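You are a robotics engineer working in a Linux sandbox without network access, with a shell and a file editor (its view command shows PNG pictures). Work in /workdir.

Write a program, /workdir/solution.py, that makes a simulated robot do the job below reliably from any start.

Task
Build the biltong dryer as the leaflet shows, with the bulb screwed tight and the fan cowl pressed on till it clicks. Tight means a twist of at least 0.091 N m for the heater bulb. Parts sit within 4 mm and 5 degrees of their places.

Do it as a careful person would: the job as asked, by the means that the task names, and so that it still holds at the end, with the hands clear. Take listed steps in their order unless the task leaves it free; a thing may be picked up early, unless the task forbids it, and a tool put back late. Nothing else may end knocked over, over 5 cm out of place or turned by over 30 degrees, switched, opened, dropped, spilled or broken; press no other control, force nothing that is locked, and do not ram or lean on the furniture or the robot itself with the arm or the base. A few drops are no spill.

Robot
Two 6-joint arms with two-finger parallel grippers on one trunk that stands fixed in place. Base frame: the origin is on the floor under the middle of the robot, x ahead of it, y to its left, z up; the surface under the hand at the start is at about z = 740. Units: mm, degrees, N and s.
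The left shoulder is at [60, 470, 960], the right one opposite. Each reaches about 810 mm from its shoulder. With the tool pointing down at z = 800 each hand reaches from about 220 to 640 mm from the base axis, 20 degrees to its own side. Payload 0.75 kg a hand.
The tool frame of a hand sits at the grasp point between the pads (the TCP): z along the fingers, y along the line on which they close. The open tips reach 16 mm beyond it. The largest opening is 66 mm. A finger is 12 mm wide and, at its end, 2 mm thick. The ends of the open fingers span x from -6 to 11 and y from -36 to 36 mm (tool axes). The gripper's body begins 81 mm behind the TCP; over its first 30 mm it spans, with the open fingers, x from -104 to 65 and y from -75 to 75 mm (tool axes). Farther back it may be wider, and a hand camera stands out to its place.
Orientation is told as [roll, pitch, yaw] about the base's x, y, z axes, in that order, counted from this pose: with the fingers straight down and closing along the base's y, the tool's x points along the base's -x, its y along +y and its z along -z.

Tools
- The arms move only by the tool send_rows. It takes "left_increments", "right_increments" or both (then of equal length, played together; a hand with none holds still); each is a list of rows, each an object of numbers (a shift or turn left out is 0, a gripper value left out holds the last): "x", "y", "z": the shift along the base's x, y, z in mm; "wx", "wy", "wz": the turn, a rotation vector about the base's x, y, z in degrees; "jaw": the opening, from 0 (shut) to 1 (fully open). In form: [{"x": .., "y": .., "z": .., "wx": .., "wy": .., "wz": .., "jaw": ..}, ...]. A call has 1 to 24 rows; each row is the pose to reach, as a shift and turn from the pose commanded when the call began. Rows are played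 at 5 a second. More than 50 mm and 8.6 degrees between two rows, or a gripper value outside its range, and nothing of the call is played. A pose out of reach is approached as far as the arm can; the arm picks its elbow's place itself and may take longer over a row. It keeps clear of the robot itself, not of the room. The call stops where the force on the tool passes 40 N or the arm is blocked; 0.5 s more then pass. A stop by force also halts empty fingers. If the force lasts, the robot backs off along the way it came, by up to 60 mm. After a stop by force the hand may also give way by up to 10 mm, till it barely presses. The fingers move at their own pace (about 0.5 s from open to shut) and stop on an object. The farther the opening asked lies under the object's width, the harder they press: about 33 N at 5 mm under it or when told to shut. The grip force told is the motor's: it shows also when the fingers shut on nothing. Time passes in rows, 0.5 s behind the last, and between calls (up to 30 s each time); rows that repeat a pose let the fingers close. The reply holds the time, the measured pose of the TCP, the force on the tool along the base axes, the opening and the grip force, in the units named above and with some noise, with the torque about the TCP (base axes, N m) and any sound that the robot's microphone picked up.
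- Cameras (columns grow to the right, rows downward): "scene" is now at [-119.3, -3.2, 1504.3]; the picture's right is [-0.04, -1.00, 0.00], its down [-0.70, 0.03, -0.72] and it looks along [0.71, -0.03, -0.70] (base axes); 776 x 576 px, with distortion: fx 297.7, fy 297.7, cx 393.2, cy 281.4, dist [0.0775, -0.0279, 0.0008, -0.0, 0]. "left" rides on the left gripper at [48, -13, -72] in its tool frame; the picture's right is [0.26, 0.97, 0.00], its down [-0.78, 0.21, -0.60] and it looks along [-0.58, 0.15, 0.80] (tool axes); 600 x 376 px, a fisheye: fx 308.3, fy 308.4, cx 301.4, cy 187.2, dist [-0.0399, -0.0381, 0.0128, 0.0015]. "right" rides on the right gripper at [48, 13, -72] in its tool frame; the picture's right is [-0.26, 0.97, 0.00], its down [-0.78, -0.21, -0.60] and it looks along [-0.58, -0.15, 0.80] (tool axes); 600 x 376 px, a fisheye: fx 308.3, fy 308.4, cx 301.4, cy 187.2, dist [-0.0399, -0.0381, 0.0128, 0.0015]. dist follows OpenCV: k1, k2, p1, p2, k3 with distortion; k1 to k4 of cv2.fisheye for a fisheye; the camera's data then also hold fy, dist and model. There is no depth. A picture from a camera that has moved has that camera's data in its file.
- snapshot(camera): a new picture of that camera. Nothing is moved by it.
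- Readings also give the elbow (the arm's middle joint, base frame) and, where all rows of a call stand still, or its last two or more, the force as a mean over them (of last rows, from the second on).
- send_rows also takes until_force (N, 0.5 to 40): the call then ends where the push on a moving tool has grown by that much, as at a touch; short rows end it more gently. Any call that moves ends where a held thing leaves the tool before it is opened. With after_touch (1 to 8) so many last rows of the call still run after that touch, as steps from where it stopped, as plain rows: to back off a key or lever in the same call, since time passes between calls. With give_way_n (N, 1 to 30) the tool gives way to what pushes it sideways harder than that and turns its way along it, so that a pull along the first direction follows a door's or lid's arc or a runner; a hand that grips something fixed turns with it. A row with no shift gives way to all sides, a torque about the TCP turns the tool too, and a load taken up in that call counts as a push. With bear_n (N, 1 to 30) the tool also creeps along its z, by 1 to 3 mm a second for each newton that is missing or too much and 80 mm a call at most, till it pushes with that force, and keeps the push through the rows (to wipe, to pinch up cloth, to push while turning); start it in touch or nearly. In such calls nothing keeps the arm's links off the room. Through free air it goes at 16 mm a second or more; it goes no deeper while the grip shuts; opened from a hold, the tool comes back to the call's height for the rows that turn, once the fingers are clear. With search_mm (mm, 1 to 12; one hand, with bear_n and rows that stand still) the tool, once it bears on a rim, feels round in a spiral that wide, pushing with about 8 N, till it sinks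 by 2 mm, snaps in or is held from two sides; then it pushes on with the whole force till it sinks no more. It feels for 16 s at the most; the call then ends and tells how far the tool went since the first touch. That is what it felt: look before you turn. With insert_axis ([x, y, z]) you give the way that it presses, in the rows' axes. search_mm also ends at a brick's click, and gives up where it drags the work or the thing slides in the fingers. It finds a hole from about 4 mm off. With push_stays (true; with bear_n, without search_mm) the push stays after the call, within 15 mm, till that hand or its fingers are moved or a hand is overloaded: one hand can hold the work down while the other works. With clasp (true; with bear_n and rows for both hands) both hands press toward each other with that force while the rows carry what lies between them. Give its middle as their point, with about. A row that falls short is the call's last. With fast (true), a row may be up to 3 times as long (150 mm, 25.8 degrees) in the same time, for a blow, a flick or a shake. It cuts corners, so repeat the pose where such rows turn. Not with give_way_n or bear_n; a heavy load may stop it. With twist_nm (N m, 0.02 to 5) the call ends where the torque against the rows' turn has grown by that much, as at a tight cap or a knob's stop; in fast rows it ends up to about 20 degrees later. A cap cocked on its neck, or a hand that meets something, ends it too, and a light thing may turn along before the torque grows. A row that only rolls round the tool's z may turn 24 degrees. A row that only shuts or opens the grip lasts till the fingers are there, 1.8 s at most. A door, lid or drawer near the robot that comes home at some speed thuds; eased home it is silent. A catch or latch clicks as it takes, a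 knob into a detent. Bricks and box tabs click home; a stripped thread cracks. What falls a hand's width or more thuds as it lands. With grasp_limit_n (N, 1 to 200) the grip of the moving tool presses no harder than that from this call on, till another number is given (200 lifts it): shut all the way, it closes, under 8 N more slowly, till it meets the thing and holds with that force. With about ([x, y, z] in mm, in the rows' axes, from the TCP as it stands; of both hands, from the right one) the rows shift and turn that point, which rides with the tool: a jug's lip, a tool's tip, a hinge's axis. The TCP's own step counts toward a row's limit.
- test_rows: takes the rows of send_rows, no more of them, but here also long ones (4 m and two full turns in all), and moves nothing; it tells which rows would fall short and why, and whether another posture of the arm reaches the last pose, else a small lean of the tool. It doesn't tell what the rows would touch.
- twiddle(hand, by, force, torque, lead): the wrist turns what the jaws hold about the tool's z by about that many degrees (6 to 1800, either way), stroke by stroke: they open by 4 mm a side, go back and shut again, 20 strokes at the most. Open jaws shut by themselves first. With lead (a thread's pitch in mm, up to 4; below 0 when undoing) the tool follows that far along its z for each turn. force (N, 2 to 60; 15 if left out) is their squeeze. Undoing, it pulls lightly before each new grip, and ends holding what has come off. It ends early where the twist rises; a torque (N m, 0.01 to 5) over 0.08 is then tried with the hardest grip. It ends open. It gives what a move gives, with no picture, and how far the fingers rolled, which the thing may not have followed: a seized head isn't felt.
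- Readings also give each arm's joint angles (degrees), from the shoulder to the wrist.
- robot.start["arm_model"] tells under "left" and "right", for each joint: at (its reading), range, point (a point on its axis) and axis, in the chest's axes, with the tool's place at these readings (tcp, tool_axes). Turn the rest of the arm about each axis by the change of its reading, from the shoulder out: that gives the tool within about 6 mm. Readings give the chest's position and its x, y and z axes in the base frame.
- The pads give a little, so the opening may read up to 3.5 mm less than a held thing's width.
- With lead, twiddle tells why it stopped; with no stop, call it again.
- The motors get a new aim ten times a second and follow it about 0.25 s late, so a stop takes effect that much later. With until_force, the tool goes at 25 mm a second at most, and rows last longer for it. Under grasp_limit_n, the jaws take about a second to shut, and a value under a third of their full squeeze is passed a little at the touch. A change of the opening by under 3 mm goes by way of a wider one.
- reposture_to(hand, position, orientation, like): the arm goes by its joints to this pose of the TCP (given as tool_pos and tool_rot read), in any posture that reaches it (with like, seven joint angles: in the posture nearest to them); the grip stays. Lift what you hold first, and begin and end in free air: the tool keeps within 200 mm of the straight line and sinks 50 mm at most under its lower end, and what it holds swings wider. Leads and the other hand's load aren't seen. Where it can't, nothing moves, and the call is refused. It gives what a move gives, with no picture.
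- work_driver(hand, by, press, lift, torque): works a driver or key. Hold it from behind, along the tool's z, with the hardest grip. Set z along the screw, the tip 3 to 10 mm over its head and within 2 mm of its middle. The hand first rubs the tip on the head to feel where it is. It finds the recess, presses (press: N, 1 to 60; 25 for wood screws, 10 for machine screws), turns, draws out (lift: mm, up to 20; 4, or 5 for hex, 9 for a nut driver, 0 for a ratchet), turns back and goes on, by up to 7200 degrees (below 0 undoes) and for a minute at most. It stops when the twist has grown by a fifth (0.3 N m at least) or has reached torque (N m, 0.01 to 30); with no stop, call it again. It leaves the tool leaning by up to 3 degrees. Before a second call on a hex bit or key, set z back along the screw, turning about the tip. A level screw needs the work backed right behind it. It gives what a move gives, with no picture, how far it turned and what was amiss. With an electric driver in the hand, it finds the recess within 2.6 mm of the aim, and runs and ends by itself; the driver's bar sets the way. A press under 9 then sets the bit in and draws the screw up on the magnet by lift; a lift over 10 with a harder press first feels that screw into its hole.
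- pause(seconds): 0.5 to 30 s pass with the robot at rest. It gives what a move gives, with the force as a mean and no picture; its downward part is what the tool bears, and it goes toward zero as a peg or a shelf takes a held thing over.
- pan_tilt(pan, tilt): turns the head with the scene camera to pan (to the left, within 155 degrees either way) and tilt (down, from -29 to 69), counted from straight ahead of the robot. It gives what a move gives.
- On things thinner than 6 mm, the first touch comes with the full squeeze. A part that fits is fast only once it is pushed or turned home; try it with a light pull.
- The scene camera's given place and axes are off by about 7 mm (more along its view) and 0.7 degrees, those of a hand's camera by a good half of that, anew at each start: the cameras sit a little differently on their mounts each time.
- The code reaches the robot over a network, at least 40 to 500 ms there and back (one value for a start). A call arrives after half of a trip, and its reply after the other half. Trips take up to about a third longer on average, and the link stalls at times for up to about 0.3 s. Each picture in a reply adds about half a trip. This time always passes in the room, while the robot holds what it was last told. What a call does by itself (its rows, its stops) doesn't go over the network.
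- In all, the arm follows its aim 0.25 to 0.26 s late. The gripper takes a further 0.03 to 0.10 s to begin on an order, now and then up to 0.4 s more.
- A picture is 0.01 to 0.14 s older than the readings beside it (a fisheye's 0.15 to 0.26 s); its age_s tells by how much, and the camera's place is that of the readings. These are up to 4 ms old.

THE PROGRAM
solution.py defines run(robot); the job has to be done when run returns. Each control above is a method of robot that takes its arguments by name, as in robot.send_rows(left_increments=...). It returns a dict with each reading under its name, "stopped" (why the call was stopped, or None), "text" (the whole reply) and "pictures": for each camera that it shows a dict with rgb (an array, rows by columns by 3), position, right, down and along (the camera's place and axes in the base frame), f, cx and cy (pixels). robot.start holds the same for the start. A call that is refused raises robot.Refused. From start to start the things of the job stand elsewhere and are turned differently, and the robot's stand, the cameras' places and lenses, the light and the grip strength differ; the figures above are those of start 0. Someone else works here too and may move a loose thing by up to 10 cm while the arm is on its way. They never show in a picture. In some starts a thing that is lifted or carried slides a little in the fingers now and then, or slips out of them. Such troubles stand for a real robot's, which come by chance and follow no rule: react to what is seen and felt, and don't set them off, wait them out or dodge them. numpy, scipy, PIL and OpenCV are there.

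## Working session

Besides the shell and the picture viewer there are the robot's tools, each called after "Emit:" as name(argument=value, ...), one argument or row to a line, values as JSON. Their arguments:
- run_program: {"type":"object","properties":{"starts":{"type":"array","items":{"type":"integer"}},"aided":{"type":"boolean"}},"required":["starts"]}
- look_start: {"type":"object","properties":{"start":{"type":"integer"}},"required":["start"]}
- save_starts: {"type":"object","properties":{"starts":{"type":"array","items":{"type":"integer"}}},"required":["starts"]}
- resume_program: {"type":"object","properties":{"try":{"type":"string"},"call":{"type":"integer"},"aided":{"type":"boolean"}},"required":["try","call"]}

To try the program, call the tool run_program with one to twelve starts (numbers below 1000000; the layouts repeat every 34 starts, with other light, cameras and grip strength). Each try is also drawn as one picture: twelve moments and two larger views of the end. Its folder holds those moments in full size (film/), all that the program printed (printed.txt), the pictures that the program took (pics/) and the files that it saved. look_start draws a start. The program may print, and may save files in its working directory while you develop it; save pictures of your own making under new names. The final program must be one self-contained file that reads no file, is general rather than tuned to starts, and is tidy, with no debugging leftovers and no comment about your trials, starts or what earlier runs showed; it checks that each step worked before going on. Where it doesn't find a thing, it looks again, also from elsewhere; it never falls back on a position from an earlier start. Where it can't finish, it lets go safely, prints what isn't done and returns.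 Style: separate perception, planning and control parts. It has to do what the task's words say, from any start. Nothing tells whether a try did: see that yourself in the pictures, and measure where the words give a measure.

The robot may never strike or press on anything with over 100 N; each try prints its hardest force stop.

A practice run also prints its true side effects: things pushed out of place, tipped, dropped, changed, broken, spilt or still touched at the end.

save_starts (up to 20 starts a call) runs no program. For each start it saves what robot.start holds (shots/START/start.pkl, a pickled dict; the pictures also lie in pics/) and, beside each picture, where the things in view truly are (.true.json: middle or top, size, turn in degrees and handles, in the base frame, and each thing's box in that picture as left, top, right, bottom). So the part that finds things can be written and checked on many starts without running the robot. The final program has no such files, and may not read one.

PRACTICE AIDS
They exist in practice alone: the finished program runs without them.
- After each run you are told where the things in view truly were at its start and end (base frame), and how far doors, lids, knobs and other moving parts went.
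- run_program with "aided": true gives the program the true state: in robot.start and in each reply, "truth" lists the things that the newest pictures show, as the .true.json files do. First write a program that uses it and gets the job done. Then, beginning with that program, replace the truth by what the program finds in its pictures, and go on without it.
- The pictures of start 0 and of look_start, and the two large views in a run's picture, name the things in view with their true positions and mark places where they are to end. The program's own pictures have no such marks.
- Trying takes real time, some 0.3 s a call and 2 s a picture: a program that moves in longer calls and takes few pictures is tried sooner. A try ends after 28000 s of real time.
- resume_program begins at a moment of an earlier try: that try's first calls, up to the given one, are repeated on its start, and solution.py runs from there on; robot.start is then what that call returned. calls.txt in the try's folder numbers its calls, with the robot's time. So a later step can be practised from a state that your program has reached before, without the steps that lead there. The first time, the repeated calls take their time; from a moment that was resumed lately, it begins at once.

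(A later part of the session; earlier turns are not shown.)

```bash
cd /workdir && cat src/3_vision.py src/4_finding.py
```

```text
# ======================================================================================
# Perception: pictures, colours, and fitting shapes to them
# ======================================================================================

TABLE_RGB = np.array([106.0, 135.0, 119.0])
# Each colour as a path from lit to shaded through (log red/green, log blue/green, log lightness).
COLOUR_PATHS = {
    GREEN: [(-0.21, -0.10, 5.2), (-0.23, -0.20, 4.1), (-0.18, -0.18, 3.6)],
    WOOD: [(0.07, -0.19, 5.45), (0.17, -0.42, 5.15), (0.29, -0.62, 4.5), (0.28, -0.70, 3.9)],
    BROWN: [(0.27, -0.24, 5.0), (0.38, -0.33, 4.3), (0.45, -0.35, 3.5)],
    RED: [(0.65, -0.02, 5.0), (1.10, -0.10, 4.4), (1.30, -0.15, 3.6)],
    WHITE: [(0.0, 0.0, 5.6), (0.02, -0.07, 5.2), (0.0, -0.04, 4.9)],
    BLACK: [(-0.02, 0.02, 4.3), (0.02, -0.04, 2.2)],
    BLUE: [(-0.11, 0.03, 5.3), (-0.14, 0.02, 4.9)],
}


def colour_table():
    """How much each of 64 x 64 x 64 balanced RGB values looks like each colour, from 0 to 1."""
    rgb = grid(*[np.arange(2, 256, 4)] * 3).astype(np.float32)
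    logs = np.log(rgb + 8)
    scale = np.array([0.055, 0.075, 0.35], np.float32)
    feature = np.c_[logs[:, 0] - logs[:, 1], logs[:, 2] - logs[:, 1], np.log(rgb.mean(1) + 8)] / scale
    gaps = np.full((len(COLOUR_PATHS), len(rgb)), np.inf, np.float32)
    for colour, path in COLOUR_PATHS.items():
        for a, b in itertools.pairwise(np.float32(path) / scale):
            along = np.clip((feature - a) @ (b - a) / np.sum((b - a) ** 2), 0, 1)
            gaps[colour] = np.minimum(gaps[colour], norm(feature - a - along[:, None] * (b - a), axis=1))
    odds = np.exp(-1.5 * (gaps - gaps.min(0)))
    dark = np.clip((170 - rgb.mean(1)) / 110, 0, 1)
    bright = np.clip((rgb.min(1) - 115) / 100, 0, 1)
    return np.vstack([odds / odds.sum(0), dark, bright, 0 * dark]).astype(np.float16).reshape(-1, 64, 64, 64)


COLOUR_TABLE = colour_table()


def likeness(colour, rgb):
    cell = np.clip(rgb, 0, 255).astype(np.uint8) >> 2
    return COLOUR_TABLE[colour, cell[..., 0], cell[..., 1], cell[..., 2]].astype(np.float32)


def camera_pose(data):
    """The camera's pose as the robot gives it."""
    u, _, v = np.linalg.svd(np.array([data["right"], data["down"], data["along"]]).T)
    pose = move(*data["position"])
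    pose[:3, :3] = u @ v
    return pose


class Picture:
    """A picture with its lens, its pose, and the parts of the robot that screen things in it."""

    def __init__(self, data, pose, arms=(), fingers=(), reading=None):
        self.pose, self.arms, self.reading = pose, list(arms), reading
        self.finger_places = [inv(pose) @ finger.pose for finger in fingers]
        self.rgb = np.ascontiguousarray(data["rgb"], np.uint8)
        self.size = np.array(self.rgb.shape[1::-1])
        self.focal = np.array([data["f"], data.get("fy", data["f"])])
        self.centre = np.array([data["cx"], data["cy"]])
        self.fisheye = data.get("model") == "fisheye"
        self.bend = np.asarray(data.get("dist", np.zeros(5)), float)
        self.gain = np.ones(3, np.float32)

    @property
    def eye(self):
        return self.pose[:3, 3]

    @property
    def screens(self):
        return [Thing(FINGER, self.pose @ place) for place in self.finger_places] + self.arms

    def _stretch(self, radius):
        powers = self.bend if self.fisheye else self.bend[[0, 1, 4]]
        return np.polyval(np.r_[powers[::-1], 1.0], np.minimum(radius, 1.7) ** 2)

    def project(self, points):
        local = (points - self.eye) @ self.pose[:3, :3]
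        aside = np.hypot(local[..., 0], local[..., 1]) + 1e-9
        radius = np.arctan2(aside, local[..., 2]) if self.fisheye else aside / np.maximum(local[..., 2], 1.0)
        return local[..., :2] * (radius * self._stretch(radius) / aside)[..., None] * self.focal + self.centre

    def rays(self, pixels):
        flat = (pixels - self.centre) / self.focal
        radius = bent = norm(flat, axis=-1)
        for _ in range(6):
            radius = bent / self._stretch(radius)
        angle = (radius if self.fisheye else np.arctan(radius))[..., None]
        return np.concatenate([unit(flat) * np.sin(angle), np.cos(angle)], -1) @ self.pose[:3, :3].T

    def contains(self, pixels):
        inside = np.all((pixels > 3) & (pixels < self.size - 4), -1)
        return inside & (norm(pixels - self.centre, axis=-1) < 0.97 * self.focal[0]) if self.fisheye else inside

    def sample(self, pixels):
        """Balanced RGB at a 2-D array of pixel positions."""
        found = cv2.remap(self.rgb, pixels.astype(np.float32), None, cv2.INTER_CUBIC, borderMode=cv2.BORDER_REPLICATE)
        return found * self.gain

    def balance(self, earlier):
        """Sets the gain so that the table gets its usual colour. A camera's cast is found only once."""
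        pixels = self.project(grid(np.arange(250, 800, 12), np.arange(-550, 650, 12), [TABLE_Z]))
        pixels = np.vstack([self.centre, pixels[self.contains(pixels)]])
        rgb = self.sample(pixels[None])[0] + 1
        if earlier is None:
            rgb = rgb[rgb[:, 1] >= min(70, rgb[:, 1].max())]
            greenness = rgb[:, 1] / rgb[:, 0]
            table = rgb[greenness >= np.quantile(greenness, 0.8) - 0.07]
            self.gain = np.float32(TABLE_RGB / np.median(table, 0))
        else:
            table = (rgb * earlier)[likeness(GREEN, rgb * earlier) > 0.6]
            exposure = TABLE_RGB[1] / np.median(table[:, 1]) if len(table) > 100 else 1.0
            self.gain = np.float32(earlier * np.clip(exposure, 0.7, 1.3))


def first_hits(things, eye, rays):
    """For each ray: how far it goes, the colour that it meets, and the index of the thing."""
    depth, colour, owner = np.full(len(rays), np.inf), np.full(len(rays), GREEN), np.full(len(rays), -1)
    for index, thing in enumerate(things):
        offset = thing.middle - eye
        near = np.flatnonzero(offset @ offset - np.maximum(rays @ offset, 0) ** 2 < thing.kind.radius ** 2)
        if len(near):
            axes = thing.pose[:3, :3]
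            local_eye, local_rays = (eye - thing.pose[:3, 3]) @ axes, rays[near] @ axes
            for solid in thing.kind.solids:
                reach = solid.depth(local_eye, local_rays)
                nearer = reach < depth[near]
                hit = near[nearer]
                depth[hit], colour[hit], owner[hit] = reach[nearer], solid.colour, index
    return depth, colour, owner


class Outline:
    """Points on those edges of a thing that a picture should show, and where it does show them."""

    def __init__(self, picture, thing, scene):
        self.picture, self.thing = picture, thing
        eye = apply(inv(thing.pose), picture.eye)[0]
        pieces = [(solid, solid.outline(eye)) for solid in thing.kind.solids if solid.colour != UNSEEN]
        edges = np.vstack([found for _, found in pieces])
        source = np.concatenate([np.full(len(found), i) for i, (_, found) in enumerate(pieces)])
        lengths = norm(unit(edges[:, 0] - eye) - unit(edges[:, 1] - eye), axis=1) * picture.focal[0]
        ends = np.cumsum(lengths)
        spacing = np.clip(ends[-1] / 150, 1.5, 6.0)
        along = np.arange(spacing / 2, ends[-1], spacing)
        edge = np.searchsorted(ends, along)
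        span = edges[edge, 0] - edges[edge, 1]
        self.points = edges[edge, 1] + span * ((ends[edge] - along) / lengths[edge])[:, None]
        self.colours = np.array([solid.colour for solid, _ in pieces])[source[edge]]
        inward = np.array([solid.corners.mean(0) for solid, _ in pieces])[source[edge]] - self.points
        pixels = self.pixels()
        self.normals = unit(self.pixels(0.1 * unit(span)) - pixels)[:, ::-1] * [1, -1]
        self.normals *= np.sign(np.sum(self.normals * (self.pixels(0.01 * inward) - pixels), 1))[:, None]
        shown = picture.contains(pixels) & self._stands_out(pixels, scene, norm(self.points - eye, axis=1))
        self.points, self.colours, self.normals = self.points[shown], self.colours[shown], self.normals[shown]
        self.seen_at, self.seen = pixels[shown], np.zeros(shown.sum(), bool)

    def pixels(self, offset=0.0):
        return self.picture.project(apply(self.thing.pose, self.points + offset))

    def _stands_out(self, pixels, scene, distance):
        """Whether each point is unhidden, and has another colour beside it."""
        things = [self.thing] + [other for other in scene + self.picture.screens if other is not self.thing]
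        rays = self.picture.rays(np.vstack([pixels + step * self.normals for step in (0.6, -2.5, 3.0)]))
        depth, colour, owner = (found.reshape(3, -1) for found in first_hits(things, self.picture.eye, rays))
        screened = np.any((owner > 0) & (depth < distance - 20), 0)
        return (owner[0] == 0) & (colour[0] == self.colours) & (colour[1] != self.colours) & ~screened

    def match(self, reach):
        """Looks up to reach pixels either way for the step into each edge's own colour."""
        if not len(self.points):
            return
        steps = np.arange(-reach - 2, reach + 2.01, 0.5)
        pixels = self.pixels()
        rgb = self.picture.sample(pixels[:, None] + self.normals[:, None] * steps[:, None])
        total = np.cumsum(likeness(self.colours[:, None], rgb), 1)
        total = np.c_[np.zeros(len(total)), total]
        rise = (total[:, 9:] - total[:, 5:-4] - total[:, 4:-5] + total[:, :-9]) / 4
        contrast = norm(rgb[:, 6:-2] - rgb[:, 2:-6], axis=2)
        rise = np.where(self.colours[:, None] == METAL, contrast / (contrast + 50), rise)
        best = np.argmax(rise * (1 - 0.3 * (steps[4:-4] / reach) ** 2), 1)
        self.seen = rise[np.arange(len(best)), best] > 0.2
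        self._sharpen(pixels + self.normals * steps[4:-4][best, None])

    def _sharpen(self, pixels):
        """Finds each edge to a fraction of a pixel, in a mix of the channels that shading changes least."""
        steps = np.arange(-3, 3.01, 0.5)
        rgb = self.picture.sample(pixels[:, None] + self.normals[:, None] * steps[:, None])
        rgb = 160 * (rgb / 160) ** 1.5
        sides = np.stack([rgb[:, -4:-1].mean(1), rgb[:, 1:4].mean(1)], 2)
        clutter = 15.0 ** 2 * np.eye(3) + 0.12 ** 2 * sides @ sides.transpose(0, 2, 1)
        value = (rgb @ np.linalg.solve(clutter, sides[..., :1] - sides[..., 1:]))[..., 0]
        slope = value[:, 4:] - value[:, :-4] + value[:, 3:-1] - value[:, 1:-3]
        peak, row = 1 + np.argmax(slope[:, 1:-1], 1), np.arange(len(slope))
        before, at, after = slope[row, peak - 1], slope[row, peak], slope[row, peak + 1]
        offset = steps[2:-2][peak] + np.clip(0.25 * (before - after) / np.minimum(before - 2 * at + after, -1e-9), -0.5, 0.5)
        self.seen_at = pixels + self.normals * offset[:, None]
        self.seen &= self.picture.contains(self.seen_at)

    def misses(self, offset=0.0):
        """How far inside the edge that was seen each point lies, in pixels."""
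        return np.sum((self.pixels(offset) - self.seen_at) * self.normals, 1)

    def slopes(self, misses):
        """How the misses change with a twist of the thing about the base's origin."""
        local = np.stack([(self.misses(0.01 * axis) - misses) / 0.01 for axis in np.eye(3)], 1)
        push = local @ self.thing.pose[:3, :3].T
        return np.c_[push, np.cross(apply(self.thing.pose, self.points), push)]

    def agreeing(self):
        return self.seen & (np.abs(self.misses()) < 1.3)


class Freedom:
    """How far things or pictures may together lie off their poses: along and about a frame's axes."""

    def __init__(self, members, frame, spread):
        self.members, self.frame = members, frame
        self.spread = np.array(spread, float)
        self.used = np.zeros(len(spread))
        self.covariance = np.diag(self.spread ** 2)

    def screws(self, _member):
        return screws(self.frame)

    def shift(self, step):
        change = self.frame @ from_twist(step) @ inv(self.frame)
        self.frame, self.used = change @ self.frame, self.used + step
        for member in self.members:
            member.pose = change @ member.pose


def fit(pictures, things, freedoms, scene, reaches):
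    """Uses the freedoms to lay the things' edges on those in the pictures. Returns the outlines."""
    bounds = np.cumsum([0] + [len(freedom.spread) for freedom in freedoms])
    blocks = [slice(a, b) for a, b in itertools.pairwise(bounds)]
    stiffness = np.concatenate([freedom.spread for freedom in freedoms]) ** -2.0
    for reach in reaches:
        outlines = [Outline(picture, thing, scene) for picture in pictures for thing in things]
        links = []
        for outline in outlines:
            outline.match(reach)
            link = np.zeros((6, bounds[-1]))
            for freedom, block in zip(freedoms, blocks):
                for member, sign in ((outline.thing, 1), (outline.picture, -1)):
                    if member in freedom.members:
                        link[:, block] += sign * freedom.screws(member)
            links.append(link)
        for tolerance in (0.6 * reach, 0.4 * reach, 0.3 * reach):
            normal = np.diag(stiffness)
            pull = -stiffness * np.concatenate([freedom.used for freedom in freedoms])
            for outline, link in zip(outlines, links):
                if outline.seen.any():
                    misses = outline.misses()
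                    slopes = outline.slopes(misses)
                    weighted = slopes.T * (outline.seen / (tolerance ** 2 + misses ** 2) * 0.5)
                    normal += link.T @ (weighted @ slopes) @ link
                    pull -= link.T @ (weighted @ misses)
            covariance = inv(normal)
            step = covariance @ pull
            for freedom, block in zip(freedoms, blocks):
                freedom.shift(step[block])
                freedom.covariance = covariance[block, block]
    return outlines


class Calibration:
    """An arm's joint offsets and the true mount of its camera. It serves fit as a freedom."""

    def __init__(self, hand):
        self.hand = hand
        self.given_mount = (move(48.45, -12.87 * SIDE[hand], -72.37 + 0.33 * SIDE[hand])
                            @ turn(Z, 165.16 * SIDE[hand]) @ turn(Y, 36.64) @ turn(Z, -90))
        self.mount = self.given_mount
        self.members, self.rough_poses = [], []
        self.spread = np.array([3.0] * 6 + [0.3] * 3 + [0.25] * 3)
        self.used = np.zeros(12)
        self.covariance = np.diag(self.spread ** 2)

    @property
    def offsets(self):
        return self.used[:6]

    def true_tool(self, reading):
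        return tool_pose(self.hand, reading + self.offsets)

    def camera(self, reading):
        return self.true_tool(reading) @ self.mount

    def screws(self, picture):
        return np.c_[joint_screws(self.hand, picture.reading + self.offsets), screws(self.true_tool(picture.reading))]

    def shift(self, step):
        tools = [self.true_tool(picture.reading) for picture in self.members]
        self.used = self.used + step
        self.mount = from_twist(step[6:]) @ self.mount
        for picture, old in zip(self.members, tools):
            picture.pose = self.true_tool(picture.reading) @ from_twist(step[6:]) @ inv(old) @ picture.pose

    def learn(self, picture):
        """Takes in a picture whose pose is roughly known, and sets the offsets that best explain all such poses."""
        self.members.append(picture)
        self.rough_poses.append(picture.pose)

        def misses(offsets):
            self.used[:6] = offsets
            return np.r_[offsets / self.spread[:6], np.ravel([
                difference(pose, self.camera(member.reading)) / (4, 4, 4, 0.8, 0.8, 0.8)
                for member, pose in zip(self.members, self.rough_poses)])]

        self.used[:6] = least_squares(misses, self.offsets + 0.01, loss="soft_l1", f_scale=2).x
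        for member in self.members:
            member.pose = self.camera(member.reading)


# ======================================================================================
# Perception: finding things
# ======================================================================================

WORK_AREA = np.array([[150.0, -720.0], [860.0, 720.0]])
ON_TABLE = (15, 15, 0.1, 0.05, 0.05, 6)
ON_ANYTHING = (15, 15, 6, 6, 6, 8)
UNSTEADY = (0.4, 0.4, 0.4, 0.07, 0.07, 0.07)


def around(point, span):
    return np.array([point[:2] - span, point[:2] + span])


def accounted_for(picture, scene, colour, height):
    """A mask of the pixels where known things may show this colour, or may hide what is at this height."""
    mask = np.zeros(picture.rgb.shape[:2], np.uint8)
    share = np.linspace(0, 1, 5)[:, None, None]
    for thing in scene + picture.screens:
        eye = apply(inv(thing.pose), picture.eye)[0]
        for solid in thing.kind.bulk:
            if solid.colour in (colour, BLUE, UNSEEN) or apply(thing.pose, solid.corners)[:, 2].max() > height - 2:
                edges = solid.outline(eye)
                points = apply(thing.pose, (edges[:, 0] * share + edges[:, 1] * (1 - share)).reshape(-1, 3))
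                if np.any(unit(points - picture.eye) @ picture.pose[:3, 2] > 0.4):
                    pixels = picture.project(points)
                    polygon = pixels[np.argsort(bearing(pixels - pixels.mean(0)))]
                    cv2.fillPoly(mask, [np.clip(polygon, -1e4, 1e4).round().astype(np.int32)], 1)
    return cv2.dilate(mask, np.ones((3, 3), np.uint8))


def plan_view(pictures, scene, colour, xs, ys, height):
    """How much the pictures show of a colour at each point of a level grid."""
    points = grid(xs, ys, [height])
    total, weights = 0.25 * 0.05, 0.05
    for picture in pictures:
        pixels = np.float32(picture.project(points)).reshape(len(xs), len(ys), 2)
        hidden = cv2.remap(accounted_for(picture, scene, colour, height), pixels, None, cv2.INTER_NEAREST)
        detail = picture.focal[0] * (picture.eye[2] - height) / np.sum((points - picture.eye) ** 2, 1)
        weight = np.clip(detail, 0, 1).reshape(hidden.shape) * (hidden == 0) * picture.contains(pixels)
        shown = cv2.remap(likeness(colour, picture.rgb * picture.gain), pixels, None, cv2.INTER_LINEAR)
        total, weights = total + weight * shown, weights + weight
    return np.float32(total / weights)


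def likely_poses(kind, pictures, scene, area, floor, count):
    """The poses within an area at which the kind's probes score best, each with its score."""
    cell = 3.0 if kind.radius < 70 else 5.0
    pad = int(max(norm(points[:, :2], axis=1).max() for _, _, points in kind.probes) / cell) + 2
    xs, ys = (np.arange(low - pad * cell, high + pad * cell, cell) for low, high in area.T)
    shape = (len(xs) - 2 * pad, len(ys) - 2 * pad)
    layers = {(colour, z): plan_view(pictures, scene, colour, xs, ys, floor + z)
              for colour, z in {(colour, z) for colour, _, points in kind.probes for z in points[:, 2]}}
    best, best_yaw = np.full(shape, -1, np.float32), np.zeros(shape, np.float32)
    for yaw in np.arange(0, kind.period or 1, 5 if kind.radius > 55 else 15):
        score = np.zeros(shape, np.float32)
        for colour, weight, points in kind.probes:
            cells = np.round(apply(turn(Z, yaw), points)[:, :2] / cell).astype(int) + pad
            score += np.float32(weight / len(points)) * sum(
                layers[colour, z][i:i + shape[0], j:j + shape[1]] for (i, j), z in zip(cells, points[:, 2]))
        best_yaw[score > best] = yaw
        best = np.maximum(best, score)
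    for _ in range(count):
        i, j = np.unravel_index(best.argmax(), shape)
        if best[i, j] > 0.25:
            yield best[i, j], move(xs[i + pad], ys[j + pad], floor) @ turn(Z, float(best_yaw[i, j]))
        cv2.circle(best, (int(j), int(i)), 8, -1, cv2.FILLED)


def agreement(outlines):
    """The share of the outlines' points that lie on edges in the pictures."""
    return sum(outline.agreeing().sum() for outline in outlines) / (sum(len(o.points) for o in outlines) + 4)


def spot(kind, pictures, scene, area, spread, floors=(TABLE_Z,)):
    """Looks for one more thing of a kind. Returns it with the parts that it holds, or an empty list."""
    best, found = 0.0, []
    guesses = [guess for floor in floors for guess in likely_poses(kind, pictures, scene, area, floor, 4)]
    for score, pose in sorted(guesses, key=lambda guess: -guess[0]):
        if score < best:
            break
        group = [Thing(kind, pose)] + [Thing(held, pose @ place) for held, place in kind.holds]
        blur = 8 * max(picture.focal[0] / norm(pose[:3, 3] - picture.eye) for picture in pictures)
        outlines = fit(pictures, group, [Freedom(group, pose, spread)], scene + group, (2 + blur, 2 + blur / 2, 2))
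        quality = agreement(outlines)
        if quality > 0.45 and score * quality > max(best, 0.22):
            best, found = score * quality, group
            group[0].note = (score, quality)
    return found


def find_table(picture):
    """The table top as a solid: the hull of the largest green area."""
    xs, ys = np.arange(100.0, 1100, 8), np.arange(-1000.0, 1000, 8)
    green = np.uint8(plan_view([picture], [], GREEN, xs, ys, TABLE_Z) > 0.6)
    _, labels = cv2.connectedComponents(cv2.dilate(cv2.erode(green, np.ones((4, 4))), np.ones((14, 14))))
    i, j = np.nonzero((labels == 1 + np.bincount(labels.ravel())[1:].argmax()) & cv2.erode(green, np.ones((3, 3))))
    corners = cv2.approxPolyDP(cv2.convexHull(np.float32(np.c_[xs[i], ys[j]])), 6, True)[:, 0]
    return Solid(GREEN, [(x, y, z) for x, y in corners for z in (0, 2 * TABLE_Z)])


def find_mount(calibration, picture, gap):
    """Finds where a hand's camera sits, from how it shows the open fingers."""
    fingers = hand_pieces(np.eye(4), gap)[:2]
    picture.pose, picture.arms, picture.finger_places = calibration.given_mount, [], []
    freedom = Freedom([picture], picture.pose, (4, 4, 4, 0.35, 0.35, 0.35))
    quality = agreement(fit([picture], fingers, [freedom], fingers, (40, 25, 12, 8, 5, 3, 2, 2)))
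    calibration.mount = picture.pose
    return quality


def coarse_turn(picture, scene):
    """The turn of a camera that best lays the colours of known things on those in its picture."""
    pixels = grid(np.arange(4, picture.size[0], 9), np.arange(4, picture.size[1], 9))
    rays = picture.rays(pixels)
    _, colours, _ = first_hits(scene, picture.eye, rays)
    landing = picture.eye[:2] + rays[:, :2] * (TABLE_Z - picture.eye[2]) / np.minimum(rays[:, 2:], -1e-3)
    known = np.where(colours == GREEN, np.all((landing > WORK_AREA[0]) & (landing < WORK_AREA[1]), 1), colours <= WHITE)
    rays, colours = rays[known], colours[known]
    shown = np.stack([cv2.blur(likeness(colour, picture.rgb * picture.gain), (7, 7)) for colour in range(WHITE + 1)])
    shown[:, accounted_for(picture, [], BLACK, 0) > 0] = 0.5

    def score(vector):
        seen_at = picture.project(picture.eye + rays @ from_twist(np.r_[0, 0, 0, vector])[:3, :3])
        column, row = np.clip(seen_at, 0, picture.size - 1).astype(int).T
        return np.where(picture.contains(seen_at), shown[colours, row, column], 0.5) @ np.where(colours == GREEN, 0.4, 1)

    best = np.zeros(3)
    for step, count in ((3.0, 5), (1.0, 2)):
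        best = max(best + step * grid(*[np.arange(-count, count + 1)] * 3), key=score)
    return best


def register(picture, calibration, landmarks):
    """Adds a picture to an arm's calibration, which may still be far off."""
    if len(calibration.members) < 3:
        picture.pose = displaced(picture.pose, np.r_[0, 0, 0, coarse_turn(picture, landmarks + [PLATFORM])])
    fit([picture], landmarks, [Freedom([picture], picture.pose, (15, 15, 15, 3, 3, 3))], landmarks, (24, 16, 10, 6))
    calibration.learn(picture)


def adjust(pictures, calibrations, groups, slack, reaches):
    """Fits the arms' calibrations, the pictures and the groups of things to one another."""
    things = [thing for group in groups for thing in group.members]
    return fit(pictures, things, list(calibrations) + groups + slack, things + [PLATFORM], reaches)


class Eyes:
    """Takes pictures and gives each the pose that its camera truly had."""

    def __init__(self, robot, arms):
        self.robot, self.arms = robot, arms
        self.head_error = np.eye(4)
        self.gains = {}
        self.biases = {hand: [] for hand in HANDS}

    def take(self, camera):
        return self.develop(camera, self.robot.snapshot(camera=camera)["pictures"][camera])

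    def develop(self, camera, data):
        screens = [piece for hand, arm in self.arms.items() if hand != camera for piece in arm.pieces()]
        if camera == "scene":
            picture = Picture(data, camera_pose(data) @ self.head_error, screens)
        else:
            arm = self.arms[camera]
            tool = camera_pose(data) @ inv(arm.calibration.given_mount)
            self.biases[camera].append(tool_pose(camera, arm.reading)[:3, 3] - tool[:3, 3])
            arm.reading = joints_for(camera, move(*np.median(self.biases[camera], 0)) @ tool)
            picture = Picture(data, arm.calibration.camera(arm.reading), screens, arm.pieces()[:2], arm.reading)
        picture.balance(self.gains.get(camera))
        self.gains.setdefault(camera, picture.gain)
        return picture
```

```bash
cd /workdir && cat src/5_planning.py src/6_control.py src/7_job.py
```

```text
# ======================================================================================
# Planning: postures, paths and views
# ======================================================================================

JOINT_LEVERS = np.array([8.0, 8.0, 7.0, 4.0, 4.0, 2.5])  # roughly how far a degree in each joint moves the hand
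ROOMY = 80.0


class Trouble(Exception):
    """A step that didn't work, or can't be done as things stand."""


def strain(joints):
    """How awkward postures are: near a joint's end, a straight elbow or a straight wrist. Infinite if unusable."""
    room = np.minimum(joints - JOINT_LOW, JOINT_HIGH - joints).min(-1)
    bend, nod = joints[..., 2] - ELBOW_KINK, joints[..., 4]
    cost = sum((np.maximum(0, easy - angle) / scale) ** 2
               for angle, easy, scale in ((bend, 50, 18), (nod, 45, 18), (room, 16, 8)))
    return np.where((room > 6) & (bend > 17) & (nod > 17), cost, np.inf)


def way_length(start, goal):
    return norm((goal - start) * JOINT_LEVERS, axis=-1)


def clearance(centres, radii, obstacles, enough=ROOMY):
    """For each set of balls, the least distance to the obstacles."""
    room = np.full(centres.shape[:-1], float(enough))
    radii = np.broadcast_to(radii, room.shape)
    for thing in obstacles:
        local = apply(inv(thing.pose), centres)
        bounds = thing.kind.bounds
        near = (np.abs(local - bounds.middle) - bounds.half).max(-1) - radii < room.min(-1, keepdims=True)
        if near.any():
            gaps = np.min([solid.distance(local[near]) for solid in thing.kind.bulk], 0) - radii[near]
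            room[near] = np.minimum(room[near], gaps)
    return room.min(-1)


class Space:
    """Where one arm can go with its fingers at a gap and with a load, which is given in the tool's frame."""

    def __init__(self, hand, obstacles, gap, load=None):
        self.hand, self.obstacles, self.loaded = hand, obstacles, load is not None
        pieces = hand_pieces(np.eye(4), gap) + ([load] if load else [])
        self.centres = np.vstack([apply(piece.pose, piece.kind.beads[:, :3]) for piece in pieces])
        kinds = [piece.kind for piece in pieces] + [LOWER_LINK, UPPER_LINK]
        self.radii = np.concatenate([kind.beads[:, 3] for kind in kinds])

    def clearance(self, joints, enough=ROOMY, floor=TABLE_Z):
        _, upper, _, fore, _, tool = link_poses(self.hand, joints)
        centres = np.concatenate([apply(tool, self.centres), apply(fore, LOWER_LINK.beads[:, :3]),
                                  apply(upper, UPPER_LINK.beads[:, :3])], -2)
        return np.minimum(clearance(centres, self.radii, self.obstacles, enough),
                          (centres[..., 2] - self.radii).min(-1) - floor)

    def palm_room(self, joints, kind, pose):
        """How far the palm is from the table and from the thing between the fingers."""
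        centres = apply(tool_pose(self.hand, joints), PALM.beads[:, :3])
        return np.minimum(clearance(centres, PALM.beads[:, 3], [Thing(kind, pose)]),
                          (centres[..., 2] - PALM.beads[:, 3]).min(-1) - TABLE_Z) - 5

    def _waypoints(self, start, goal):
        """Postures above, inside and outside the direct way, with the hand leaning as it does at the ends."""
        share = np.linspace(0, 1, 5)[:, None]
        tools = tool_pose(self.hand, start + share * (goal - start))
        ups = unit(tools[0, 2, :3] + share * (tools[-1, 2, :3] - tools[0, 2, :3]))
        poses = []
        for tool, up in zip(tools, ups):
            level = displaced(tool, np.r_[0, 0, 0, np.degrees(np.cross(tool[:3, :3] @ up, [0, 0, 1]))])
            outward = (tool[:3, 3] - SHOULDER[self.hand]) * [1, 1, 0]
            for out, rise in grid([-220, -140, -70, 0, 60], [-40, 0, 30, 70, 120, 180, 240]):
                if norm(outward) + out > 200:
                    poses.append(move(*unit(outward) * out) @ move(z=rise) @ level)
        joints = joints_for(self.hand, np.array(poses))
        return joints[np.isfinite(strain(joints))]

    def path(self, start, goal, margin=30.0):
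        """Postures that lead from start to goal, as far from things as the ends allow, up to the margin."""
        ends = np.array([start, goal])
        end_room, end_ups = self.clearance(ends), tool_pose(self.hand, ends)[:, 2, :3]
        least_upright = np.cos(np.arccos(np.clip(end_ups[0] @ end_ups[1], -1, 1)) / 2 + np.radians(20))

        def free(joints, wanted):
            needed = np.minimum(wanted, (end_room - 1.5 + wanted / 200 * way_length(joints[:, None], ends)).min(1))
            upright = (tool_pose(self.hand, joints)[:, 2, :3] @ end_ups.T).max(1) > least_upright
            return (self.clearance(joints, wanted + 1) > needed) & (upright | (not self.loaded))

        def passable(a, b, wanted):
            return free(np.linspace(a, b, 3 + int(way_length(a, b) / 18)), wanted).all()

        if passable(start, goal, margin):
            return ends
        waypoints = self._waypoints(start, goal)
        for wanted in (margin, margin / 2, margin / 5):
            nodes = np.vstack([ends, waypoints[free(waypoints, wanted)]])
            lengths = way_length(nodes[:, None], nodes) + 40 + 2 * (ROOMY - self.clearance(nodes))
            checked = set()
            for _ in range(120):
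                before = dijkstra(lengths, indices=0, return_predecessors=True)[1]
                if before[1] < 0:
                    break
                route = [1]
                while route[0]:
                    route.insert(0, before[route[0]])
                for a, b in set(itertools.pairwise(route)) - checked:
                    if not passable(nodes[a], nodes[b], wanted):
                        lengths[a, b] = lengths[b, a] = np.inf
                        break
                    checked.add((a, b))
                else:
                    return nodes[route]
        raise Trouble(f"the {self.hand} arm finds no free way")


def straight_path(hand, start, goal):
    """Postures that take the tool along a straight line."""
    change = difference(goal, start)
    shares = np.linspace(0, 1, 2 + int(norm(change) / 8))
    joints = joints_for(hand, np.array([displaced(start, share * change) for share in shares]))
    if not np.all((joints > JOINT_LOW + 1) & (joints < JOINT_HIGH - 1)) or joints[:, 2].min() < ELBOW_KINK + 6:
        raise Trouble(f"the {hand} arm doesn't reach")
    return joints


def parking_posture(hand, swing=0.0):
    """High up beside the work, and out of the head's view of it."""
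    joints = joints_for(hand, move(300, 440 * SIDE[hand], 1075) @ FINGERS_DOWN)
    return joints * [1, 1, 1, 1, 1, 0] + [swing, 0, 0, 0, 0, 0]


def looking_postures(hand, mount, targets, distances, headings, dips):
    """Postures in which the camera has each target just beyond the fingertips."""
    cameras = (move(*np.transpose(targets)) @ turn(Z, headings) @ turn(Y, 90 + dips) @ move(z=-distances)
               @ turn(Y, -10) @ turn(Z, 90))
    return joints_for(hand, cameras @ inv(mount))


def visibility(camera, points, things):
    """How well a hand's camera at this pose would show each point, from 0 to 1."""
    offsets = points - camera[:3, 3]
    distance, rays = norm(offsets, axis=1), unit(offsets)
    local = rays @ camera[:3, :3]
    shown = (local[:, 2] > 0.62) & (np.abs(local[:, 1]) < 0.5)
    shown[shown] = first_hits(things, camera[:3, 3], rays[shown])[0] > distance[shown] - 3
    return shown * np.minimum(1, 260 / distance) * np.clip(-1.3 * rays[:, 2], 0, 1)


class Tour:
    """Chooses views of the table for the hands, each showing most of what has been seen least."""

    def __init__(self, table, area):
        points = grid(*[np.arange(low, high, 35) for low, high in area.T], [TABLE_Z + 35])
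        self.table, self.points = table, points[table.distance(points) < 40]
        self.unseen = np.ones(len(self.points))
        self.visited = {hand: [] for hand in HANDS}
        self.chance = np.random.default_rng(0)

    def next_view(self, space, mount, landmarks, lowest, margin):
        """The next posture for a hand, unlike its earlier ones and with landmarks in view."""
        hand, count = space.hand, 1500
        targets = self.chance.choice(self.points, count)
        headings = bearing(targets - SHOULDER[hand]) + self.chance.uniform(-130, 130, count)
        joints = looking_postures(hand, mount, targets, self.chance.uniform(200, 400, count), headings,
                                  self.chance.uniform(45, 95, count))
        joints = joints[strain(joints) < 1]
        tips = tool_pose(hand, joints)[:, :3, 3]
        joints = joints[(tips[:, 2] > lowest) & (self.table.distance(tips + [60, 0, 0]) < -100)
                        & (norm((tips - SHOULDER[hand])[:, :2], axis=1) > 220)][:150]
        joints = joints[space.clearance(joints) > margin][:60]
        if not len(joints):
            raise Trouble(f"the {hand} hand has no place to look from")
        corners = np.vstack([apply(thing.pose, thing.kind.bulk[0].corners) for thing in landmarks] + [self.points[:1]])
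        shown = np.array([visibility(tool @ mount, np.vstack([self.points, corners]),
                                     space.obstacles + hand_pieces(tool, WIDEST_GAP)[:2]) for tool in tool_pose(hand, joints)])
        ground, marks = shown[:, :len(self.points)], shown[:, len(self.points):]
        novelty = np.min([np.full(len(joints), 90.0)] + [norm((joints - earlier) * [0.5, 1, 1, 1, 1, 0.5], axis=1)
                                                         for earlier in self.visited[hand]], 0)
        best = np.argmax(ground @ self.unseen * novelty * (1 + np.minimum(marks.sum(1), 8)))
        self.unseen *= 1 - 0.7 * ground[best]
        self.visited[hand].append(joints[best])
        return joints[best]


# ======================================================================================
# Planning: grips, transfers and where to build
# ======================================================================================

PINCH = move(3.5, 0, 10)
OPEN_TO_TAKE, OPEN_TO_LEAVE = 14.0, 7.0


class Grips:
    """The ways to hold a kind, as tool poses in its frame: one row for each turn after which it looks the same.

    A family is (width, x, y, height of the fingertips, turns about z, largest tilt, cost). The hand tilts about
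    the line on which it closes, so that the pads stay flat on the thing.
    """

    def __init__(self, kind, lift, *families):
        variants = []
        for width, x, y, tips, yaws, most_tilt, cost in families:
            for yaw, tilt in grid(yaws, np.arange(-most_tilt, most_tilt + 1, 10)):
                cosine, sine = np.cos(np.radians(tilt)), abs(np.sin(np.radians(tilt)))
                pinch = move(x, y, tips + 7 * cosine + 5 * sine) @ turn(Z, yaw) @ FINGERS_DOWN @ turn(Y, tilt)
                depth = min((kind.height - tips) / (cosine + 1e-6), kind.bounds.half[:2].max() / (sine + 1e-6) + 7)
                variants.append((pinch @ inv(PINCH), width, depth + 25, cost + (tilt / 50) ** 2))
        poses, self.widths, self.back_offs, self.costs = map(np.array, zip(*variants))
        self.poses = turn(Z, np.arange(0, 360, kind.period or 15))[:, None] @ poses
        self.lift = lift


GRIPS = {kind: Grips(kind, lift, *families) for kind, lift, *families in (
    (BASE, 40, (44.6, 0, 0, DECK + 2, np.arange(0, 180, 15), 60, 0)),
    (LID, 30, (49.8, 0, 0, LID_DECK + 2, (0, 90), 60, 0)),
    (BULB, 35, (25.6, 0, 0, 27, [0], 60, 0)),
    (DISH, 30, (45.4, 0, 0, 6, [90], 60, 0), (3, 21.2, 0, 7, (90, 270), 40, 3), (3, 0, 35.7, 7, (0, 180), 30, 4)),
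    (SHIELD, 60, (54, 0, 0, 40, [0], 70, 0)),
    (POST, 35, (20, 0, 0, 155, [0], 90, 0)),
    (MESH, 50, (4, 0, 0, 142, [0], 60, 0)),
    (PANE, 50, (4, 0, 0, 135, [0], 60, 0), (4, 25, 0, 140, [0], 60, 1), (4, -25, 0, 140, [0], 60, 1)),
    (ROD, 30, (9.5, 0, 0, 1, [0], 60, 0), (9.5, 25, 0, 1, [0], 60, 1), (9.5, -25, 0, 1, [0], 60, 1)),
    (FAN, 30, (38.6, 0, 0, 14, [0], 60, 0)),
    (COWL, 40, (57.7, 0, 0, 12, [0], 60, 0)))}


def handling_costs(hand, kind, pose, rise, obstacles=None, spare=0.0):
    """What each grip costs for a thing at a pose, or at each of a stack; without obstacles, by posture alone."""
    grips = GRIPS[kind]
    tools = pose[..., None, None, :, :] @ grips.poses
    joints = joints_for(hand, np.stack([tools, tools @ move(z=-grips.back_offs), move(z=rise) @ tools]))
    costs = np.where(np.ptp(joints, axis=0).max(-1) < 70, strain(joints).mean(0), np.inf)
    if obstacles is not None:
        for width in set(grips.widths):
            usable = np.isfinite(costs) & (grips.widths == width)
            space = Space(hand, obstacles, min(width + spare, WIDEST_GAP))
            postures = np.concatenate([joints, joints[:2].mean(0, keepdims=True)])[:, usable]
            room = np.minimum(space.clearance(postures, 12, TABLE_Z - 12).min(0), space.palm_room(postures[0], kind, pose))
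            costs[usable] += np.where(room > 0.5, (12 - np.minimum(room, 12)) / 4, np.inf)
    return costs


class Transfer:
    """The best way for one hand to take a thing from a pose to a goal, entering it from a height above."""

    def __init__(self, hand, kind, pose, goal, entry, obstacles, upright=False):
        grips = GRIPS[kind]
        taking = handling_costs(hand, kind, pose, grips.lift, obstacles, OPEN_TO_TAKE)
        leaving = handling_costs(hand, kind, goal, entry, obstacles, OPEN_TO_LEAVE)
        costs = taking.min(0) + leaving.min(0) + grips.costs + np.where(upright & (lean(grips.poses[0]) > 1), np.inf, 0)
        best = costs.argmin()
        self.hand, self.entry, self.cost = hand, entry, costs[best]
        self.width, self.back_off = grips.widths[best], grips.back_offs[best]
        self.grip = grips.poses[taking[:, best].argmin(), best]
        self.goal = goal @ grips.poses[leaving[:, best].argmin(), best] @ inv(self.grip)


def best_transfer(*task, hands=HANDS):
    return min((Transfer(hand, *task) for hand in hands), key=lambda transfer: transfer.cost)


def free_poses(kind, table, obstacles, spacing, yaws, margin):
    """Upright poses on the table that leave a margin all round."""
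    x, y, yaw = grid(*[np.arange(low, high, spacing) for low, high in WORK_AREA.T], yaws).T
    poses = move(x, y, TABLE_Z) @ turn(Z, yaw)
    poses = poses[table.distance(apply(poses, kind.bounds.corners)).max(1) < -5]
    beads = kind.bounds.beads(20.0)
    return poses[clearance(apply(poses, beads[:, :3]), beads[:, 3], obstacles, margin + 1) > margin]


def resting_place(kind, pose, goal, entry, table, obstacles, keep_out=(), upright=False):
    """A free pose on the table that a thing can be taken to, and from which it best gets on to its goal."""
    grips = GRIPS[kind]
    poses = free_poses(kind, table, obstacles + list(keep_out), 20, np.arange(0, kind.period or 1, 15), 14)
    reach = np.array([norm(poses[:, :2, 3] - SHOULDER[hand][:2], axis=1) for hand in HANDS])
    chance = np.random.default_rng(0)
    poses = np.concatenate([chance.permutation(poses[(reach.min(0) > 260) & (within < 660)])[:70]
                            for within in (reach.max(0), reach.min(0))])
    to, on = [], []
    for hand in HANDS:
        there = handling_costs(hand, kind, poses, grips.lift).min(1) + grips.costs
        to.append(there + handling_costs(hand, kind, pose, grips.lift, obstacles, OPEN_TO_TAKE).min(0))
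        on.append(there + handling_costs(hand, kind, goal, entry).min(0) + 99 * upright * (lean(grips.poses[0]) > 1))
    beads = kind.bounds.beads(20.0)
    crowding = -clearance(apply(poses, beads[:, :3]), beads[:, 3], obstacles + list(keep_out), 60) / 20
    later = np.minimum(np.min(on, (0, 2)), 30) + crowding
    order = np.argsort(np.min(to, (0, 2)) + later)
    for batch in np.array_split(order, 1 + len(order) // 6):
        choices = [(best_transfer(kind, pose, poses[i], grips.lift, obstacles), later[i]) for i in batch]
        if any(np.isfinite(transfer.cost) for transfer, _ in choices):
            return min(choices, key=lambda choice: choice[0].cost + choice[1])[0]
    raise Trouble(f"there is no place to set the {kind.name} down")


# ======================================================================================
# Control
# ======================================================================================

ROW_KEYS = ("x", "y", "z", "wx", "wy", "wz")
ROWS_A_SECOND, MOST_ROWS = 5, 24
FINE = np.array([0.3, 0.3, 1.2, 0.5, 0.5, 0.4])
COARSE = np.array([1.0, 1.0, 1.5, 0.8, 0.8, 0.8])


def sag_and_friction(hand, joints, mass):
    """How far each soft joint hangs below its command, and how far it can be off that without moving."""
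    _, upper, _, fore, wrist, tool = link_poses(hand, joints)
    torque = np.zeros(6)
    for kg, link, along, bearers in ((0.5, upper, 208, 2), (0.47, fore, 180, 3), (0.56, wrist, 90, 6), (mass, tool, 25, 6)):
        rises = jacobian(hand, joints, (link @ move(z=along))[:3, 3])[2]
        torque[:bearers] -= kg * 9.81e-3 * np.degrees(rises[:bearers])
    return ([0, 0.22, 0.32, 1.3, 1.3, 0] * torque + [0, 0.3, -0.15, 0, 0, 0],
            [0, 0.185, 0.16, 0.16, 0.16, 0] * np.abs(torque) + [0.15, 0.25, 0.25, 0.15, 0.25, 0.25])


class Arm:
    """One arm: what it reads, what it holds, and the moves that it can make. Postures and poses are true ones."""

    def __init__(self, robot, hand):
        self.robot, self.hand = robot, hand
        self.calibration = Calibration(hand)
        self.load = self.hold = self.command = None
        self._note(robot.start)

    @property
    def joints(self):
        return self.reading + self.calibration.offsets

    @property
    def tool(self):
        return tool_pose(self.hand, self.joints)

    def pieces(self):
        return arm_pieces(self.hand, self.joints, self.gap)

    def _note(self, reply):
        pose = move(*reply[f"{self.hand}_tool_pos"])
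        pose[:3, :3] = Rotation.from_euler("xyz", reply[f"{self.hand}_tool_rot"], degrees=True).as_matrix()
        self.reading = joints_for(self.hand, pose @ FINGERS_DOWN)
        self.gap = reply[f"{self.hand}_finger_gap"]
        if self.load:
            self.load.pose = self.tool @ self.hold
        return reply

    def _commands(self, postures):
        """Poses to command so that the joints pass through the postures in spite of sag and friction."""
        lead, last = np.zeros(6), self.joints
        for joints in postures:
            sag, friction = sag_and_friction(self.hand, joints, self.load.kind.mass if self.load else 0)
            lead, last = np.clip(lead + 4 * (joints - last), -friction, friction), joints
            yield tool_pose(self.hand, joints - self.calibration.offsets - sag + lead)

    def _resting_command(self, joints):
        sag, _ = sag_and_friction(self.hand, joints, self.load.kind.mass if self.load else 0)
        return tool_pose(self.hand, joints - self.calibration.offsets - sag)

    def take_command(self):
        """Rows count from the commanded pose, which isn't told. This sets it, and the arm stays where it is."""
        self.command = self._resting_command(self.joints)
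        angles = Rotation.from_matrix((self.command @ FINGERS_DOWN)[:3, :3]).as_euler("xyz", degrees=True)
        self._note(self.robot.reposture_to(hand=self.hand, position=self.command[:3, 3].tolist(),
                                           orientation=angles.tolist()))

    def play(self, commands, gap=None, **options):
        """Sends poses as rows, in as many calls as it takes. Returns the last reply."""
        poses = []
        for last, pose in itertools.pairwise([self.command, *commands]):
            step = difference(pose, last)
            count = 1 + int(max(norm(step[:3]) / 48, norm(step[3:]) / 8.3))
            poses += [displaced(last, step * (i + 1) / count) for i in range(count)]
        jaw = {} if gap is None else {"jaw": float(np.clip(gap / WIDEST_GAP, 0, 1))}
        for batch in np.array_split(poses, -(-len(poses) // MOST_ROWS)):
            rows = [dict(zip(ROW_KEYS, difference(pose, self.command).tolist()), **jaw) for pose in batch]
            reply = self._note(self.robot.send_rows(**{f"{self.hand}_increments": rows}, **options))
            self.command = tool_pose(self.hand, self.reading) if reply["stopped"] else batch[-1]
            if reply["stopped"]:
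                break
        return reply

    def follow(self, path, speed=170.0, gap=None):
        """Goes through the postures and comes to rest at the last."""
        postures = [self.joints]
        for start, goal in itertools.pairwise([self.joints, *path[1:]]):
            postures += list(np.linspace(start, goal, 2 + int(way_length(start, goal) * ROWS_A_SECOND / speed))[1:])
        postures[-1:] = [postures[-1] + share * (postures[-2] - postures[-1]) for share in (0.4, 0.1, 0, 0, 0)]
        reply = self.play([*self._commands(postures[1:]), self._resting_command(postures[-1])], gap)
        if reply["stopped"]:
            raise Trouble(f"the {self.hand} arm was stopped: {reply['stopped']}")

    def glide(self, tool, speed=80.0, gap=None):
        self.follow(straight_path(self.hand, self.tool, tool), speed, gap)

    def settle(self, goal, offset=np.eye(4), tolerance=FINE):
        """Nudges the joints till a frame on the tool is at the goal. The sticky shoulder is spared small steps."""
        for _ in range(8):
            frame = self.tool @ offset
            error = difference(goal, frame) / tolerance
            if np.abs(error).max() < 1:
                break
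            slopes = jacobian(self.hand, self.joints, frame[:3, 3]) / tolerance[:, None]
            step = np.linalg.solve(slopes.T @ slopes + 0.5 * np.eye(6), slopes.T @ error)
            if abs(step[1]) < 0.2:
                step = np.linalg.solve(slopes.T @ slopes + np.diag([0.5, 1e6, 0.5, 0.5, 0.5, 0.5]), slopes.T @ error)
            self.play([*self._commands([self.joints + step] * 2), self._resting_command(self.joints + step)])


# ======================================================================================
# The job
# ======================================================================================

LARGE_KINDS = (BASE, LID, LEAFLET, STAND, RACK, TRAY)
SMALL_KINDS = (COWL, DISH, DISH, SHIELD, FAN, BULB, ROD, ROD, ROD)


class Workshop:
    """The robot and what it knows of the table."""

    def __init__(self, robot):
        self.robot = robot
        self.arms = {hand: Arm(robot, hand) for hand in HANDS}
        self.eyes = Eyes(robot, self.arms)
        self.things, self.table = [PLATFORM], None

    def all(self, *kinds):
        return [thing for thing in self.things if thing.kind in kinds]

    def space(self, arm):
        others = [piece for other in self.arms.values() if other is not arm for piece in other.pieces()]
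        load = arm.load and Thing(arm.load.kind, arm.hold)
        return Space(arm.hand, [thing for thing in self.things if thing is not arm.load] + others, arm.gap, load)

    def travel(self, arm, joints):
        arm.follow(self.space(arm).path(arm.joints, joints))

    def park(self, arm, swing=0.0):
        posture = parking_posture(arm.hand, swing)
        if way_length(arm.joints, posture) > 40:
            self.travel(arm, posture)

    def wake(self):
        for hand, arm in self.arms.items():
            find_mount(arm.calibration, self.eyes.develop(hand, self.robot.start["pictures"][hand]), WIDEST_GAP)
            arm.take_command()
        for arm in sorted(self.arms.values(), key=lambda arm: -abs(arm.tool[1, 3])):
            if arm.tool[2, 3] < 1030:
                arm.follow([arm.joints, arm.joints - [0, (1040 - arm.tool[2, 3]) / 6, 0, 0, 0, 0]])
            self.park(arm)
        self.robot.pan_tilt(pan=0, tilt=50)

    def survey(self):
        """Finds everything on the table, and with it the errors of the arms and cameras."""
        overview = self.eyes.take("scene")
        given = overview.pose
        self.table = find_table(overview)
        groups = []

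        def enter(found, spread):
            if found:
                self.things += found
                groups.append(Freedom(found, found[0].pose, spread))

        for kind in LARGE_KINDS:
            enter(spot(kind, [overview], self.things, WORK_AREA, ON_TABLE), ON_TABLE)
        pictures, slack = [overview], [Freedom([overview], overview.pose, (5, 5, 9, 0.5, 0.5, 0.5))]
        landmarks = [group for group in groups if group.members[0].kind is not LEAFLET]
        adjust(pictures, [], landmarks, slack, (3, 2))
        tour = Tour(self.table, WORK_AREA)
        for hand, arm in self.arms.items():
            for lowest, margin in ((1040, 75), (1020, 70), (980, 60), (900, 50), (880, 45), (880, 45)):
                self.travel(arm, tour.next_view(self.space(arm), arm.calibration.mount, self.all(BASE, LID, TRAY, STAND),
                                                lowest, margin))
                picture = self.eyes.take(hand)
                pictures.append(picture)
                register(picture, arm.calibration, [thing for group in landmarks for thing in group.members])
                slack.append(Freedom([picture], picture.pose, UNSTEADY))
            self.park(arm)
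        calibrations = [arm.calibration for arm in self.arms.values()]
        adjust(pictures, calibrations, landmarks, slack, (12, 8, 5, 3, 2))
        for kind in SMALL_KINDS:
            enter(spot(kind, pictures, self.things, WORK_AREA, ON_ANYTHING, TABLE_Z + np.array([0, 14])), ON_ANYTHING)
        self.eyes.head_error = inv(given) @ overview.pose
```

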